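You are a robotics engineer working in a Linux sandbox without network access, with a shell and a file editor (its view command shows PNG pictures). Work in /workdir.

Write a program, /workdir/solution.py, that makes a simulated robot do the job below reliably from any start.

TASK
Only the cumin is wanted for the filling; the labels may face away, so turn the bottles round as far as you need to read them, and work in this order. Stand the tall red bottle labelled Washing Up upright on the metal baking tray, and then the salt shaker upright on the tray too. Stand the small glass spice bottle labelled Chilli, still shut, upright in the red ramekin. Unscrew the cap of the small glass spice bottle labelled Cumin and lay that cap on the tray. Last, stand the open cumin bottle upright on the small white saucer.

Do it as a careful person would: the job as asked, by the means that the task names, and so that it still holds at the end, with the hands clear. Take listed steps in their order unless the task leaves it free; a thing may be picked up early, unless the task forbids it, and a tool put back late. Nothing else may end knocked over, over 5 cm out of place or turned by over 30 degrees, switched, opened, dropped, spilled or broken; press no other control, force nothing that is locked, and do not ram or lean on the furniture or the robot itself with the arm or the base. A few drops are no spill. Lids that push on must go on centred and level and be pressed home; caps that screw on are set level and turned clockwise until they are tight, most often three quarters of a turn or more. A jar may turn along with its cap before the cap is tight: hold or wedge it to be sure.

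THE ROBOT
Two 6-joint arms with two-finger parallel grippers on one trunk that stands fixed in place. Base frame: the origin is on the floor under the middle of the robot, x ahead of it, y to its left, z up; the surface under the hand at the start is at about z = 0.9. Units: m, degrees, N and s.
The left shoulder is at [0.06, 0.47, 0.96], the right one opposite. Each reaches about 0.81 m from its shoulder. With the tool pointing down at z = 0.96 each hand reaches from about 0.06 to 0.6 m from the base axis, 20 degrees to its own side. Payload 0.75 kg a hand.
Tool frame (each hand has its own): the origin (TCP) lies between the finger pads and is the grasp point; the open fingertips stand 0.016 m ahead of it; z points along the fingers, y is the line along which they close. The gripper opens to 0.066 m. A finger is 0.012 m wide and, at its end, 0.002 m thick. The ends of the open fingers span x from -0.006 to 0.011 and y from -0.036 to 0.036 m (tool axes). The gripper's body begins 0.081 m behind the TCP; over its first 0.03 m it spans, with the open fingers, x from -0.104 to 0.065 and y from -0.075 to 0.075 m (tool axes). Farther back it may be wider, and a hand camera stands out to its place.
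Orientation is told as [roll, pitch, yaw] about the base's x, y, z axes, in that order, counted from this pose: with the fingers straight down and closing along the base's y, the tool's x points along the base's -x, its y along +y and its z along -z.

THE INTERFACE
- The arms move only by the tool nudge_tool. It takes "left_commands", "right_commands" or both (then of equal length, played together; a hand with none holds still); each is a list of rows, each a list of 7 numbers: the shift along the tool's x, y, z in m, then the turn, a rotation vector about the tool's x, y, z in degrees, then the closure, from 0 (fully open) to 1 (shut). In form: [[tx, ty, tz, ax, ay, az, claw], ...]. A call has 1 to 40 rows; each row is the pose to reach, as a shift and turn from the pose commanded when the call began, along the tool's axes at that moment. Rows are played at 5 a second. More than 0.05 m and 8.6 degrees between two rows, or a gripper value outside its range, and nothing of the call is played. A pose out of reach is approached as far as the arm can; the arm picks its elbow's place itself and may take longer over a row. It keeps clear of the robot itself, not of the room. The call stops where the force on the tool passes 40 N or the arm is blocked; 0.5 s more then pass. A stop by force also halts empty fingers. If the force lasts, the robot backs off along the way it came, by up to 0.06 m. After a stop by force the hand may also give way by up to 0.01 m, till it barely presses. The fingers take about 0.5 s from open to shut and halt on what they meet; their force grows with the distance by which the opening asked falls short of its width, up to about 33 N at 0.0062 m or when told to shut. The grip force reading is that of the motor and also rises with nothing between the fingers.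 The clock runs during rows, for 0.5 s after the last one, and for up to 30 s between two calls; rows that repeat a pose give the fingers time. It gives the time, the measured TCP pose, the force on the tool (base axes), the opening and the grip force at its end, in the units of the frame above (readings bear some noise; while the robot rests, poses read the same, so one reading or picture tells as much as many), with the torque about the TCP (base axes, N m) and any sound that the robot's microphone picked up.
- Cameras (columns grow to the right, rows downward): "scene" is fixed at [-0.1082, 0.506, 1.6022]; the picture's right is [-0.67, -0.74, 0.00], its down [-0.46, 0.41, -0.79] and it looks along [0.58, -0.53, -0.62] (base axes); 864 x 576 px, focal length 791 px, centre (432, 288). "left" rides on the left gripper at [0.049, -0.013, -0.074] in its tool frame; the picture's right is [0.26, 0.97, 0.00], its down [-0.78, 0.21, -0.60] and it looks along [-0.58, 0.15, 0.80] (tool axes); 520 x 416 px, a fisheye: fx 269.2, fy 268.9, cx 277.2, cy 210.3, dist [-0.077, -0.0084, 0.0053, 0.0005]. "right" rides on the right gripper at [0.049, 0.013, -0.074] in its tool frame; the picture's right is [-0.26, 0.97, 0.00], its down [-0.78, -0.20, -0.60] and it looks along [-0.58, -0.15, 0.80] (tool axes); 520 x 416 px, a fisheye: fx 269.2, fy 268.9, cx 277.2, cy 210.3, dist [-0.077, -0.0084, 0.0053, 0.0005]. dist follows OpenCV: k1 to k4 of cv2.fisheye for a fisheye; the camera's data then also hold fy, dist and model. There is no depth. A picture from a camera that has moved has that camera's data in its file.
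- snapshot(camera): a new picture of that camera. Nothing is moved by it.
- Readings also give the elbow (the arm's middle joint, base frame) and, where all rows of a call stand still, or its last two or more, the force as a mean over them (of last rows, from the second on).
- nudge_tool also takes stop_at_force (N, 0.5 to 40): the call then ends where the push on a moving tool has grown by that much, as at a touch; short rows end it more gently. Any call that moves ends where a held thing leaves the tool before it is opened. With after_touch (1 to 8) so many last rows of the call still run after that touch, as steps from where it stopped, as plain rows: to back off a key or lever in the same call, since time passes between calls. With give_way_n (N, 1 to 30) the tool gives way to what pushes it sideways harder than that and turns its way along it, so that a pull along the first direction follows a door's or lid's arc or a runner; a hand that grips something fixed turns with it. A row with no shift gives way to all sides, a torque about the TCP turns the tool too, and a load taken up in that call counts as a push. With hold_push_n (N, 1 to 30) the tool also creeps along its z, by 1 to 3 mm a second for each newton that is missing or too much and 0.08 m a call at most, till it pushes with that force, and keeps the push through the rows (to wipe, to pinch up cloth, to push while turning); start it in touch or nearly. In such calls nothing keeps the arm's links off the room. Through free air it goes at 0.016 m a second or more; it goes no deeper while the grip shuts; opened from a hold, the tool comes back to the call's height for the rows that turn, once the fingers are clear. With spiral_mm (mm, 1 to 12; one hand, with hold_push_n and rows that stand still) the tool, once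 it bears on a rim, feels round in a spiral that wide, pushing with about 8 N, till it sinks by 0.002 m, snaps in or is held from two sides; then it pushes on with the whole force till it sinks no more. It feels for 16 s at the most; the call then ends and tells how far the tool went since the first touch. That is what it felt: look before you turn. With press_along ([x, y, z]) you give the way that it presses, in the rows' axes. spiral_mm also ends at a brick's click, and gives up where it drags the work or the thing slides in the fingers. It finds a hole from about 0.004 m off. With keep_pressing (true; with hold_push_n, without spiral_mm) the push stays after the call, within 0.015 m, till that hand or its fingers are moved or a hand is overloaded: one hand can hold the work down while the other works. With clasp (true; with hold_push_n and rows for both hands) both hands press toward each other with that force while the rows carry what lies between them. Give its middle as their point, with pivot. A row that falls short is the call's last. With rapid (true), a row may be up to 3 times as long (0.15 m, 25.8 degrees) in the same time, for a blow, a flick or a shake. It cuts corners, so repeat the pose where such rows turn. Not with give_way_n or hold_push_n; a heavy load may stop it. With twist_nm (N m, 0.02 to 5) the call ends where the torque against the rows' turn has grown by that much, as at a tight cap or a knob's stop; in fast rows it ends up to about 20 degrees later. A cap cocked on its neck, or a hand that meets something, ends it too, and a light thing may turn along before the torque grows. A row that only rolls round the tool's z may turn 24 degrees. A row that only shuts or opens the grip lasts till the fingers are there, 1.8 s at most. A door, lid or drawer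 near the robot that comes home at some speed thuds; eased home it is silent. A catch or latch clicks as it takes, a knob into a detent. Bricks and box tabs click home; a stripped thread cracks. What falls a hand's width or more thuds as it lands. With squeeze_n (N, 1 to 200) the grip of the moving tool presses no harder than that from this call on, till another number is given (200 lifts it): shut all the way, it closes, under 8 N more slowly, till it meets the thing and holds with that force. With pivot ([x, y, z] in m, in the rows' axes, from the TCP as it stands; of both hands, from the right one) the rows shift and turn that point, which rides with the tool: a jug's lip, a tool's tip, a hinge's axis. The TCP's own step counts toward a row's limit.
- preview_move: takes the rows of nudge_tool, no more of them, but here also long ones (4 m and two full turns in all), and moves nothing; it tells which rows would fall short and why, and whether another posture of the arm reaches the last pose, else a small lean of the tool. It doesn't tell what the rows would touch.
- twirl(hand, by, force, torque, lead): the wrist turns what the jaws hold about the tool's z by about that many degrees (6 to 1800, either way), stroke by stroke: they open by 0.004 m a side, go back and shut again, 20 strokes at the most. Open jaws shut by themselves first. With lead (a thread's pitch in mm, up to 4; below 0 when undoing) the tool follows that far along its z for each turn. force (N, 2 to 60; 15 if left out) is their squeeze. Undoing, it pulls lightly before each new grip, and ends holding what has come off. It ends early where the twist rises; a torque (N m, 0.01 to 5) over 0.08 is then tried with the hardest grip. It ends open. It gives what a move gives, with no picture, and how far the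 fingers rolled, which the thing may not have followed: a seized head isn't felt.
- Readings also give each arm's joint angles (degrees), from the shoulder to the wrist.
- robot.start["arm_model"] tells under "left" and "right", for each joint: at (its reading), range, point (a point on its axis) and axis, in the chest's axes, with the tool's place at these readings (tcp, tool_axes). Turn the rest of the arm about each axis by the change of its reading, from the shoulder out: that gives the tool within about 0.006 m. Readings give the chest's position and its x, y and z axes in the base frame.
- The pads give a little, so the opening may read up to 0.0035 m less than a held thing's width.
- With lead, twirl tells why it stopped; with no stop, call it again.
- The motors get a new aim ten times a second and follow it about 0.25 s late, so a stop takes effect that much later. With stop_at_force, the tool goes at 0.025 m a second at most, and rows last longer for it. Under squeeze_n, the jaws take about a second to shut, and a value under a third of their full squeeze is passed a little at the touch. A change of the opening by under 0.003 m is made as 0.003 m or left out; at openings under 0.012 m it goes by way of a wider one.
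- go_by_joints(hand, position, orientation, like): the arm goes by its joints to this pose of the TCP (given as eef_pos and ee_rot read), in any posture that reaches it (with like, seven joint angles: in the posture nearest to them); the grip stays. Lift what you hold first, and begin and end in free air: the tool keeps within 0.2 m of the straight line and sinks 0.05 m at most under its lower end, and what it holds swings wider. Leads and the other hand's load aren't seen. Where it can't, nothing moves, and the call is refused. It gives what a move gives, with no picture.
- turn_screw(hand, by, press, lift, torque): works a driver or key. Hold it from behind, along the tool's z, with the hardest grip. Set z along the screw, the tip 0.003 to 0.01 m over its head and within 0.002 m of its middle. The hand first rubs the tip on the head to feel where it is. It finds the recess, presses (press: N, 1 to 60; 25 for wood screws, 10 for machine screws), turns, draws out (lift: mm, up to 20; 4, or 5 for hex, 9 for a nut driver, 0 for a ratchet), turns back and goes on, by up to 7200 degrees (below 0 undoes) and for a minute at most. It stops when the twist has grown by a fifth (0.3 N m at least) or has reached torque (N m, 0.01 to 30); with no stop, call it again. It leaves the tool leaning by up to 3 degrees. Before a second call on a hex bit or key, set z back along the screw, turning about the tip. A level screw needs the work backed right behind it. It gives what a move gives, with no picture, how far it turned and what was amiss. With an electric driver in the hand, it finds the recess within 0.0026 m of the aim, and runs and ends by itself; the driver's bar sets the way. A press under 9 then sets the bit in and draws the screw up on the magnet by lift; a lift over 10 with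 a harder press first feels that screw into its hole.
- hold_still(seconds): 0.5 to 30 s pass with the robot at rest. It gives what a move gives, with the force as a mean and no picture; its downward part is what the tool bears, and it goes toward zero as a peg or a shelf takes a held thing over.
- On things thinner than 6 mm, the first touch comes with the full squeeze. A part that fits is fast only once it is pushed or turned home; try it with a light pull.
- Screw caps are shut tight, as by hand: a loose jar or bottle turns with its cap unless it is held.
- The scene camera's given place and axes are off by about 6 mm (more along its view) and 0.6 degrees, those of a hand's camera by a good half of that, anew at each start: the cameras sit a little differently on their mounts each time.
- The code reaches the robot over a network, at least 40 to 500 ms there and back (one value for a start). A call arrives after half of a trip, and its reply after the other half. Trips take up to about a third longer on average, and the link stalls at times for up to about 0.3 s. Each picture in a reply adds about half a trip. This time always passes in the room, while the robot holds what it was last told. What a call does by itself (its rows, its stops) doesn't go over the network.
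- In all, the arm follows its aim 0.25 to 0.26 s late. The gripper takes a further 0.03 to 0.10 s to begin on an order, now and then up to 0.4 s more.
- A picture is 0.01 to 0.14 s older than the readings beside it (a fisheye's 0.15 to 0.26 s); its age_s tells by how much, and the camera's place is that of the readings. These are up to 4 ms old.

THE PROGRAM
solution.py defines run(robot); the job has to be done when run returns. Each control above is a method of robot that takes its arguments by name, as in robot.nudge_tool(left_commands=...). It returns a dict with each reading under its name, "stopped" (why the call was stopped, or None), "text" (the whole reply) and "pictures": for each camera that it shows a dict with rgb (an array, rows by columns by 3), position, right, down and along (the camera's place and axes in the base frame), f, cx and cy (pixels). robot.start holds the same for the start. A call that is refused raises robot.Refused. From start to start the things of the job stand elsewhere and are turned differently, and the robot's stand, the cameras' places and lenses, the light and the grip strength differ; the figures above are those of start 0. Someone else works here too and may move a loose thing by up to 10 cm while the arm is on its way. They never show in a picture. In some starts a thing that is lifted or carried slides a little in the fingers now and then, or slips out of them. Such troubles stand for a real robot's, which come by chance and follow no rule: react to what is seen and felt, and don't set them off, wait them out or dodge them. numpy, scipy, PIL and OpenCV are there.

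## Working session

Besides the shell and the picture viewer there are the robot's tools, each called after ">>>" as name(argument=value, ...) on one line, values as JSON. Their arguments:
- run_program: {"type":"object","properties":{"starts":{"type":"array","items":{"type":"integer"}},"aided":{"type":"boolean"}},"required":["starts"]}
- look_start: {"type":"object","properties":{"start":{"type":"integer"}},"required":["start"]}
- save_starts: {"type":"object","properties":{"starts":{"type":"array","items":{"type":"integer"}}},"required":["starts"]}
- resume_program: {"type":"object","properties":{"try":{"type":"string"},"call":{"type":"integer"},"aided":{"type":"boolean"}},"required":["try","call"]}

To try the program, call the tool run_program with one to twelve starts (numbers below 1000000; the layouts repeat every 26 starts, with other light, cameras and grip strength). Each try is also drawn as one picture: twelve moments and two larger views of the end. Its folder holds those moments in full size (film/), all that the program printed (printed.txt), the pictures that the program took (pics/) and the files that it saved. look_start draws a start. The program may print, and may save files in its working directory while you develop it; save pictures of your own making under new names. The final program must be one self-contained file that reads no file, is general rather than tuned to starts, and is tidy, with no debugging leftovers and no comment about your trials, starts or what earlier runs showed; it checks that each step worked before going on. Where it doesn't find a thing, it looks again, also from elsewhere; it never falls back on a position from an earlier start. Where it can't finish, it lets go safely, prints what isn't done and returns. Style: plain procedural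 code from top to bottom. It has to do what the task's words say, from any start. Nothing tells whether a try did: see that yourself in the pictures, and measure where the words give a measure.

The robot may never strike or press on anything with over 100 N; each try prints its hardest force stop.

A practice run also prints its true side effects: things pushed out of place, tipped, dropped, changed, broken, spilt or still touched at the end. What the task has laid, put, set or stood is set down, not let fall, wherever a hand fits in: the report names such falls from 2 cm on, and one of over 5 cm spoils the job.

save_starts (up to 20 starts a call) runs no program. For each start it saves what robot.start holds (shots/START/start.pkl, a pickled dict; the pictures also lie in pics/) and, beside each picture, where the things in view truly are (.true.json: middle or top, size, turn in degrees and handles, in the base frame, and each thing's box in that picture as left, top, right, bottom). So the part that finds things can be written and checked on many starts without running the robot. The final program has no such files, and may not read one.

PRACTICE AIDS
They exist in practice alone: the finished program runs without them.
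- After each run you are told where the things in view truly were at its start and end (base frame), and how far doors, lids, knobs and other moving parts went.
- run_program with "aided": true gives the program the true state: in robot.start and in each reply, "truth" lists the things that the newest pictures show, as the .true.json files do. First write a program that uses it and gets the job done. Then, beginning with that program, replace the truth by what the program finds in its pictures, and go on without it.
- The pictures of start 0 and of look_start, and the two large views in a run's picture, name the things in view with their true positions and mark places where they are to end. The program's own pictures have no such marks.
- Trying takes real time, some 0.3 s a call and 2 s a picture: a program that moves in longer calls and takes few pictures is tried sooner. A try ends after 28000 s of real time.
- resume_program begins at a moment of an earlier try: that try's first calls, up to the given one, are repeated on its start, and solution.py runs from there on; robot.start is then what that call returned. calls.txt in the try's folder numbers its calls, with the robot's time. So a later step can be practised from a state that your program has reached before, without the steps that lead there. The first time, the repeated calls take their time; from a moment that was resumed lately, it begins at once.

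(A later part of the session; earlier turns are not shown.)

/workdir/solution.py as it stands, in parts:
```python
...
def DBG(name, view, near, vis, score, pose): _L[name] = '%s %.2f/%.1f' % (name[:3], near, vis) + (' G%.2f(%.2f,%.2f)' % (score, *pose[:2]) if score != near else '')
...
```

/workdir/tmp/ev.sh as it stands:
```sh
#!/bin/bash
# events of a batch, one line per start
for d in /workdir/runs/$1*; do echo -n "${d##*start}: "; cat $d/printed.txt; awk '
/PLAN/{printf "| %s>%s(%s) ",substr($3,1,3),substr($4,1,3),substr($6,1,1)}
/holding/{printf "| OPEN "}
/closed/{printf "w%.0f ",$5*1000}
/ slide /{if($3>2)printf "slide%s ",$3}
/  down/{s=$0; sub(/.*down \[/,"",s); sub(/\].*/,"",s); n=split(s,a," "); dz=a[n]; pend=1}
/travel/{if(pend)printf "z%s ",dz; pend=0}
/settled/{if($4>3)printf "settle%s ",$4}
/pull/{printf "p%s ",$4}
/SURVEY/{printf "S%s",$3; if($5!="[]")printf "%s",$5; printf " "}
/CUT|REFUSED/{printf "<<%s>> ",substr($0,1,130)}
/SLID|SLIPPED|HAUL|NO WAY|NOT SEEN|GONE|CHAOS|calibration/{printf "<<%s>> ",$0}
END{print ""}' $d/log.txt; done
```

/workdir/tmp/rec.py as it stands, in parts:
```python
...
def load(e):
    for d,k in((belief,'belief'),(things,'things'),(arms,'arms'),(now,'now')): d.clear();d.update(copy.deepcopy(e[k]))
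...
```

```bash
cd /workdir && tmp/ev.sh 020; cat runs/020_start7/log.txt | cut -c1-200 | head -70
```

```text
7: | cap>tra(l) <<699 NOT SEEN cap>> S3 | cap>tra(l) w0 z-9.2 S5 | cap>tra(l) w38 z3.1 S2 | jar>sau(l) w42 z-1.4 S2 S5 
689 travel left [0.33, 0.26, 1.27, 68.0, 0.0, 0.0] 0.232
693 PLAN cap tray 7.07 left [0.514, 0.232, 0.92, 90.0, 0.0, 0.0]
693 travel left [0.51, 0.197, 0.966, 90.0, 0.0, 0.0] 0.023
699 look#0 l cap 0.68/1.0 X | jar 0.29/0.3 X | bot 0.07/0.2 X | chi 0.00/0.1 X | tra 0.68/0.4 s13 | sal 0.89/0.9 s3
699 NOT SEEN cap
699 travel left [0.33, 0.26, 1.27, 68.0, 0.0, 0.0] 0.02
706 look#1 l cap 0.79/1.0 s2 | jar 0.98/1.0 s1 | sau 1.00/0.7 s1 | bot 0.11/0.1 X | ram 0.85/0.5 s0 | chi 0.22/0.7 G0.50/0.9(0.84,-0.06) X | tra 1.00/0.9 s1 | sal 1.00/0.9 s0
708 look#2 r jar 0.53/0.4 s0 | sau 0.99/1.0 s0 | bot 0.88/1.0 s0 | ram 0.94/0.6 s0 | chi 1.00/0.6 s0 | tra 0.71/0.5 s0 | sal 0.61/0.8 G0.60/0.8(0.60,0.12) X
708 travel left [0.3, 0.39, 1.28, 72.0, 0.0, 0.0] 0.231
713 look#3 l cap 0.76/1.0 s0 | jar 0.93/1.0 s0 | sau 1.00/1.0 s0 | bot 0.90/1.0 s0 | ram 0.26/0.2 X | tra 0.99/0.7 s1 | sal 0.24/0.5 X
713 travel left [0.33, 0.26, 1.27, 68.0, 0.0, 0.0] 0.233
717 SURVEY 3 missing []
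717 PLAN cap tray 7.1 left [0.514, 0.232, 0.92, 90.0, 0.0, 0.0]
717 travel left [0.508, 0.198, 0.966, 90.0, 0.0, 0.0] 0.022
724 look#4 l cap 0.69/1.0 s16 | jar 0.31/0.3 X | bot 0.10/0.2 X | tra 0.65/0.5 s26 X | sal 0.92/0.9 s0
724 travel left [0.513, 0.232, 0.966, 90.0, 0.0, 0.0] 0.022
727 settled left 0 [-1.1  0.4 -0.8]
730 settled left 0 [-0.2  0.1  1.1]
732   down [-0.4 -0.3 -9.2] [-18.3, 8.7, 4.2] 0.0655
734   down [-0.7 -0.1 -9.2] [-5.8, 1.1, 13.0] 0.0655
737 closed left cap 0.0 24.3
743 travel left [0.33, 0.26, 1.27, 68.0, 0.0, 0.0] 0.026
750 look#5 l cap 0.00/1.0 G0.54/1.0(0.44,0.26) X | jar 0.96/1.0 s3 | sau 1.00/0.7 s1 | bot 0.22/0.1 X | ram 0.92/0.6 s0 | chi 0.23/0.7 G0.49/0.9(0.84,-0.06) X | tra 0.99/0.9 s2 | sal 1.00/0.9 s0
752 look#6 r jar 0.62/0.4 s0 | sau 0.99/1.0 s0 | bot 0.89/1.0 s0 | ram 0.95/0.6 s0 | chi 1.00/0.6 s0 | tra 0.70/0.5 s1 | sal 0.65/0.9 G0.65/0.9(0.60,0.12) X
752 travel left [0.3, 0.39, 1.28, 72.0, 0.0, 0.0] 0.233
757 look#7 l cap 0.00/1.0 G0.42/1.0(0.43,0.27) X | jar 0.96/1.0 s0 | sau 0.99/1.0 s1 | bot 0.90/1.0 s2 | ram 0.26/0.2 X | tra 1.00/0.7 s2 | sal 0.17/0.5 X
757 travel left [0.27, 0.14, 1.24, 68.0, 0.0, 0.0] 0.205
763 look#8 l cap 0.00/1.0 G0.91/1.0(0.44,0.27) | jar 0.95/1.0 s1 | sau 1.00/1.0 s0 | bot 0.93/1.0 s2 | ram 0.89/0.6 s0 | chi 0.40/0.6 G0.49/0.7(0.81,-0.15) X | tra 1.00/0.7 s1 | sal 1.00/0.9 s1
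763 travel left [0.33, 0.26, 1.27, 68.0, 0.0, 0.0] 0.211
767 travel right [0.29, -0.06, 1.2, 64.0, 0.0, 0.0] 0.178
772 look#9 r cap 0.81/0.9 s1 | jar 0.87/1.0 s2 | sau 0.99/1.0 s0 | bot 0.90/1.0 s1 | ram 0.96/0.6 s0 | chi 1.00/0.7 s1 | tra 0.78/0.8 s2 | sal 0.47/0.9 G0.57/0.5(0.65,0.16) X
772 travel right [0.3, -0.22, 1.24, 70.0, 0.0, 0.0] 0.179
776 SURVEY 5 missing []
776 PLAN cap tray 1.62 left [0.434, 0.271, 0.92, 90.0, 0.0, 0.0]
776 travel left [0.428, 0.236, 0.966, 90.0, 0.0, 0.0] 0.02
783 look#10 l cap 0.91/0.9 s1 | jar 0.53/0.3 s1 | ram 0.30/0.3 X | chi 0.34/0.6 X | tra 0.71/0.6 s5 | sal 0.62/0.9 X
783 travel left [0.434, 0.269, 0.966, 90.0, 0.0, 0.0] 0.018
786 settled left 0 [ 1.7  0.2 -0.3]
789 settled left 0 [-0.2  0.9 -0.7]
791   down [  0.4   0.9 -15.2] [3.2, -0.4, 6.2] 0.066
793   down [ -0.    0.4 -20.3] [-2.0, 1.3, 4.2] 0.066
796 closed left cap 0.0375 30.9
798 face#11 l 
801 lifted 0.0375
801 way [[0.433, 0.269, 0.957, 89.925, 0.0, -0.145], [0.433, 0.269, 0.957, 89.925, 0.0, -0.145], [0.511, 0.3, 0.974, 84.962, 10.0, -0.073], [0.588, 0.331, 0.974, 80.0, 20.0, 0.0]]
826 settled left 0 [ 0.1  0.1 -0.7]
826 carried 0.0375
827 look#12 l bot 0.00/0.1 X | tra 0.43/0.3 s11 | sal 0.32/0.2 X
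829 look#13 r jar 0.35/0.2 X | sau 0.97/1.0 s0 | bot 0.88/1.0 s0 | ram 0.97/0.6 s0 | chi 1.00/0.6 s0 | tra 0.73/0.4 s1 | sal 0.52/0.8 X
834   down [ 0.3 -0.2 12.7] [3.3, -1.5, 6.7] 0.0375
836   down [-0.3 -0.   8.1] [3.2, -2.1, 6.3] 0.0375
838   down [0.4 0.7 5.7] [2.3, -1.1, 7.9] 0.0375
840   down [1.9 0.6 4.5] [7.3, -1.5, 10.1] 0.0374
842   down [ 2.2 -0.2  3.1] [16.2, -3.8, 13.5] 0.0374
850 travel left [0.33, 0.26, 1.27, 68.0, 0.0, 0.0] 0.008
856 look#14 l cap 0.93/1.0 s0 | jar 0.97/1.0 s2 | sau 0.99/0.7 s1 | bot 0.11/0.1 X | ram 0.90/0.6 s0 | chi 0.25/0.7 G0.51/0.9(0.84,-0.06) X | tra 1.00/0.9 s1 | sal 1.00/0.9 s0
858 look#15 r cap 0.83/0.6 s2 | jar 0.37/0.2 s0 | sau 0.98/1.0 s0 | bot 0.88/1.0 s0 | ram 0.95/0.6 s0 | chi 1.00/0.6 s0 | tra 0.72/0.5 s1 | sal 0.51/0.8 G0.53/0.6(0.68,-0.01) X
858 SURVEY 2 missing []
858 PLAN jar saucer 0.0 left [0.391, 0.12, 0.962, 30.0, 0.0, 0.0]
858 travel left [0.367, 0.145, 1.032, 50.0, 0.0, 0.0] 0.011
864 look#16 l cap 0.39/0.3 s2 | jar 0.84/1.0 s2 | sau 0.93/0.7 s6 | ram 0.50/0.4 s0 | chi 0.39/0.9 X | tra 0.60/0.4 s5 | sal 0.16/0.3 X
864 travel left [0.391, 0.12, 1.032, 30.0, 0.0, 0.0] 0.0
868 settled left 0 [-1.1 -0.5 -1.3]
872 settled left 0 [1.  1.2 0.1]
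876 closed left jar 0.0415 29.8
877 face#17 l 
881 lifted 0.0415
882 face#18 l 
882 slide 0 0.98 0.98 0.0415
882 way [[0.392, 0.121, 0.996, 30.082, -0.035, -0.189], [0.392, 0.121, 0.997, 30.082, -0.035, -0.189], [0.411, 0.007, 1.01, 30.041, -0.018, -0.094], [0.43, -0.107, 1.017, 30.0, 0.0, 0.0]]
```

View /workdir/runs/020_start7/film.png

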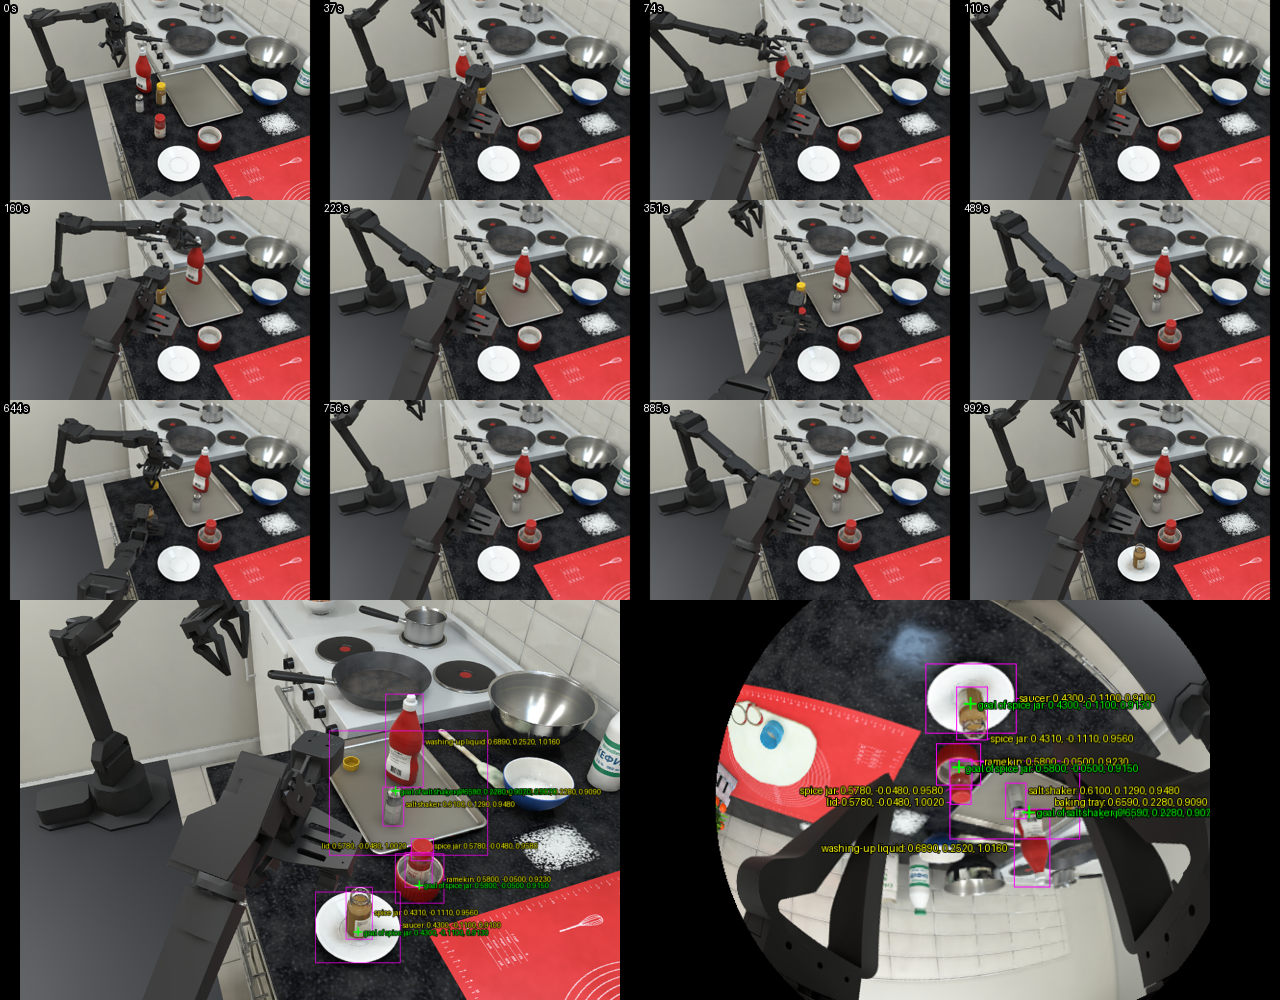

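```bash
cd /workdir && ls shots | tr '\n' ' '; ls shots/0 shots/0/pics; python - <<'EOF'
import json,glob
f=glob.glob('/workdir/shots/0/**/*scene*.true.json',recursive=True)[0]
d=json.load(open(f))
for t in (d if isinstance(d,list) else d.get('things',d)):
    if 'spice' in str(t) or 'lid' in str(t): print(t)
EOF
```

```text
0 1 10 11 12 13 14 15 16 17 18 19 2 20 21 22 23 24 25 26 27 28 29 3 30 31 32 33 34 35 36 37 38 39 4 5 6 7 8 9 shots/0:
pics
start.pkl

shots/0/pics:
000_left.json
000_left.png
000_left.true.json
000_right.json
000_right.png
000_right.true.json
000_scene.json
000_scene.png
000_scene.true.json
{'name': 'spice jar', 'centre': [0.473, 0.101, 0.95], 'size': [0.043, 0.043, 0.1], 'yaw': 132.0, 'tilt': 0, 'foot_top_z': [0.9, 1.0], 'box': [342, 340, 381, 401]}
{'name': 'spice jar', 'centre': [0.352, 0.114, 0.95], 'size': [0.043, 0.043, 0.1], 'yaw': -95.0, 'tilt': 0, 'foot_top_z': [0.9, 1.0], 'box': [400, 400, 440, 463]}
{'name': 'lid', 'centre': [0.352, 0.114, 0.994], 'size': [0.039, 0.039, 0.018], 'yaw': -95.0, 'tilt': 0, 'foot_top_z': [0.985, 1.003], 'box': [401, 373, 437, 410]}
{'name': 'lid', 'centre': [0.473, 0.101, 0.994], 'size': [0.039, 0.039, 0.018], 'yaw': 132.0, 'tilt': 0, 'foot_top_z': [0.985, 1.003], 'box': [347, 317, 376, 349]}
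{'name': 'top left chest drawer', 'centre': [0.498, 0.175, 0.78], 'handles': [[0.252, 0.175, 0.797]], 'moves': 'slides', 'axis': [-1.0, 0.0, 0.0], 'now': 0.0, 'shut_open': [0.0, 0.475], 'box': [400, 456, 549, 576]}
```

```bash
cd /workdir && python - <<'EOF'
import json,cv2,numpy as np
tiles=[]
for s in range(26):
    row=[]
    im=cv2.imread(f'shots/{s}/pics/000_scene.png')
    d=json.load(open(f'shots/{s}/pics/000_scene.true.json'))
    d=d if isinstance(d,list) else d['things']
    for t in [t for t in d if t['name']=='spice jar']:
        l,tp,r,b=t['box']; cx=(l+r)//2
        c=im[max(b-96,0):b,cx-26:cx+26]
        c=cv2.resize(c,(104,192),interpolation=cv2.INTER_CUBIC)
        cv2.putText(c,'%d:%d'%(s,t['yaw']),(2,12),0,0.42,(0,255,0),1)
        row.append(c)
    while len(row)<2: row.append(np.zeros((192,104,3),np.uint8))
    tiles.append(np.hstack(row[:2]))
tiles+= [np.zeros_like(tiles[0])]*2
cv2.imwrite('tmp/a.png',np.vstack([np.hstack(tiles[i:i+7]) for i in range(0,28,7)]))
EOF
```

```text
(no output)
```

View /workdir/tmp/a.png

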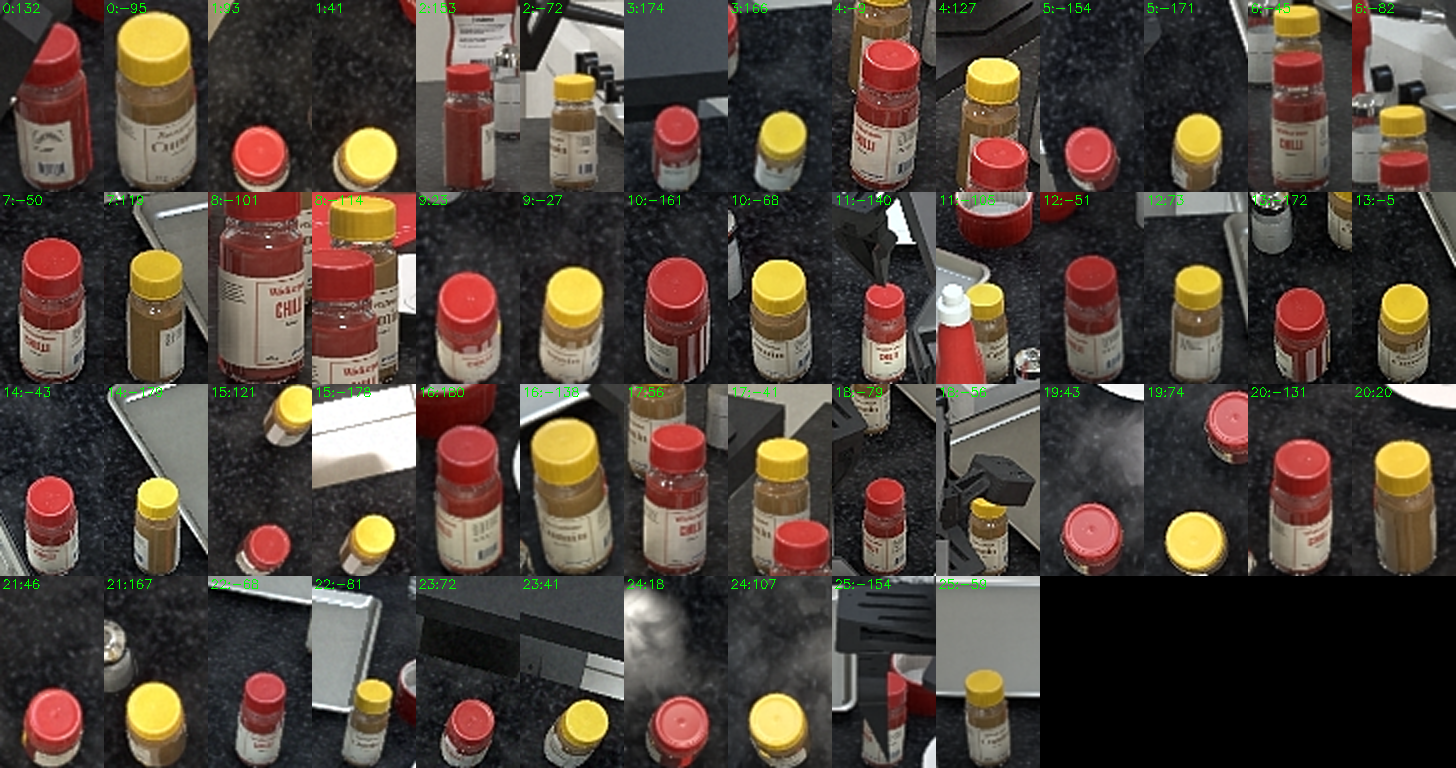

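```bash
cd /workdir && cp -r src src_v4 && cat > final.sh <<'EOF'
#!/bin/bash
cd /workdir; cat src/a_kin.py src/b_world.py src/c_see.py src/d_move.py src/e_plan.py src/f_job.py | grep -v '^ *DBG[0-9]*(' > solution.py; python -m py_compile solution.py
EOF
chmod +x final.sh; ./final.sh; awk 'length>120{print NR": "length": "$0}' solution.py; python -m pyflakes solution.py 2>&1 | head; wc solution.py
```

```text
118: 122:     ramekin=dict(parts=[('red', rings((0.002, 0.0425), (0.04, 0.043)), 0, 0.034), ('white', rings((0.045, 0.043)), 0, 1)],
119: 123:                  body=rings((0, 0.043), (0.046, 0.045)), solid=[(0.045, 0.046)], rivals=['bottle', 'chilli'], floor=0.008),
122: 122:     tray=dict(parts=[('white', TRAY, 0, 1)], body=TRAY, solid=[], rivals=['bottle', 'chilli', 'cumin', 'salt', 'ramekin'],
137: 124: ARM_SPREAD = np.r_[np.array([1.2, 0.6, 0.6, 3, 1.5, 3.5]) * DEG, [0.005] * 3, [0.3 * DEG] * 2, [0.005] * 3, [0.4 * DEG] * 3]
267: 124:                 (-0.031, -0.055)], [0, 0, 0.005, 0.006, 0.006, 0.006, 0.006], [0.003, 0.003, 0.023, 0.03, 0.03, 0.03, 0.03])
345: 126:     around = np.float32(cv2.morphologyEx(smooth, cv2.MORPH_CLOSE, cv2.getStructuringElement(cv2.MORPH_ELLIPSE, (span, span))))
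428: 121:                 score[inside(support, pose[:2] + shifts[:, :2]) * np.sign(inside(support, pose[:2]) - 0.01) < 0.012] = -1
449: 125:             r, *moved = (((pixels(view['lens'], camera, own @ rz(pose[2] + f[3]).T + foot + f[:3]) - found) * normals).sum(1)
496: 124:     images = {part[0]: np.where(blind, np.float32('nan'), view[part[0]]) for part in kind['parts'] + kind.get('served', [])}
561: 129:     return np.nan_to_num(sample(view['rgb'], pixels(view['lens'], camera_mount(hand, belief['x']), arms[hand]['holds']['face'])))
662: 121:                                  0.18 * abs(u - v).max(), 1e-6) for a, b, u, v in zip(poses, poses[1:], path, path[1:])])
722: 132:         now.update(robot.go_by_joints(hand=hand, position=list(p), orientation=list(orientation), like=now[hand + '_joint angles']))
769: 127:     return np.concatenate([np.linspace(a, b, int(abs(b - a).max() / (3 * DEG)) + 2)[1:] for a, b in zip(corners, corners[1:])])
775: 122:     room = np.array([min(hand_clearance(hand, q), other_arm.query(arm_cloud(hand, q), distance_upper_bound=0.06)[0].min())
789: 129:         vias = [joints_for(hand, np.r_[SHOULDER[hand][:2] + reach * np.array([np.cos(q[0]), np.sin(q[0])]), height, pitch, 0, 0])
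913: 131:         for share, detour in [(0.5, 0)] + [(s, d * side) for d in (0.04, 0.08, 0.12) for s in (0.5, 0.2, 0.8) for side in (1, -1)]:
965: 124:         tucked = joints_for(hand, np.r_[SHOULDER[hand][:2] + 0.28 * np.array([np.cos(q[0]), np.sin(q[0])]), 1.28, 65, 0, 0])
995: 125:         spot = np.r_[hover[:3] - back * unit(stance_axes(hand, stance)[:, 2] * [1, 1, 0]), max(pitch, stance[3]), stance[4:]]
1047: 128:     face = [[top - radius * np.cross(R[:, 1], UP) + across * R[:, 1] - down * UP for across in np.arange(-0.008, 0.0081, 0.001)]
python3.13: No module named pyflakes
 1225  7479 58823 solution.py
```

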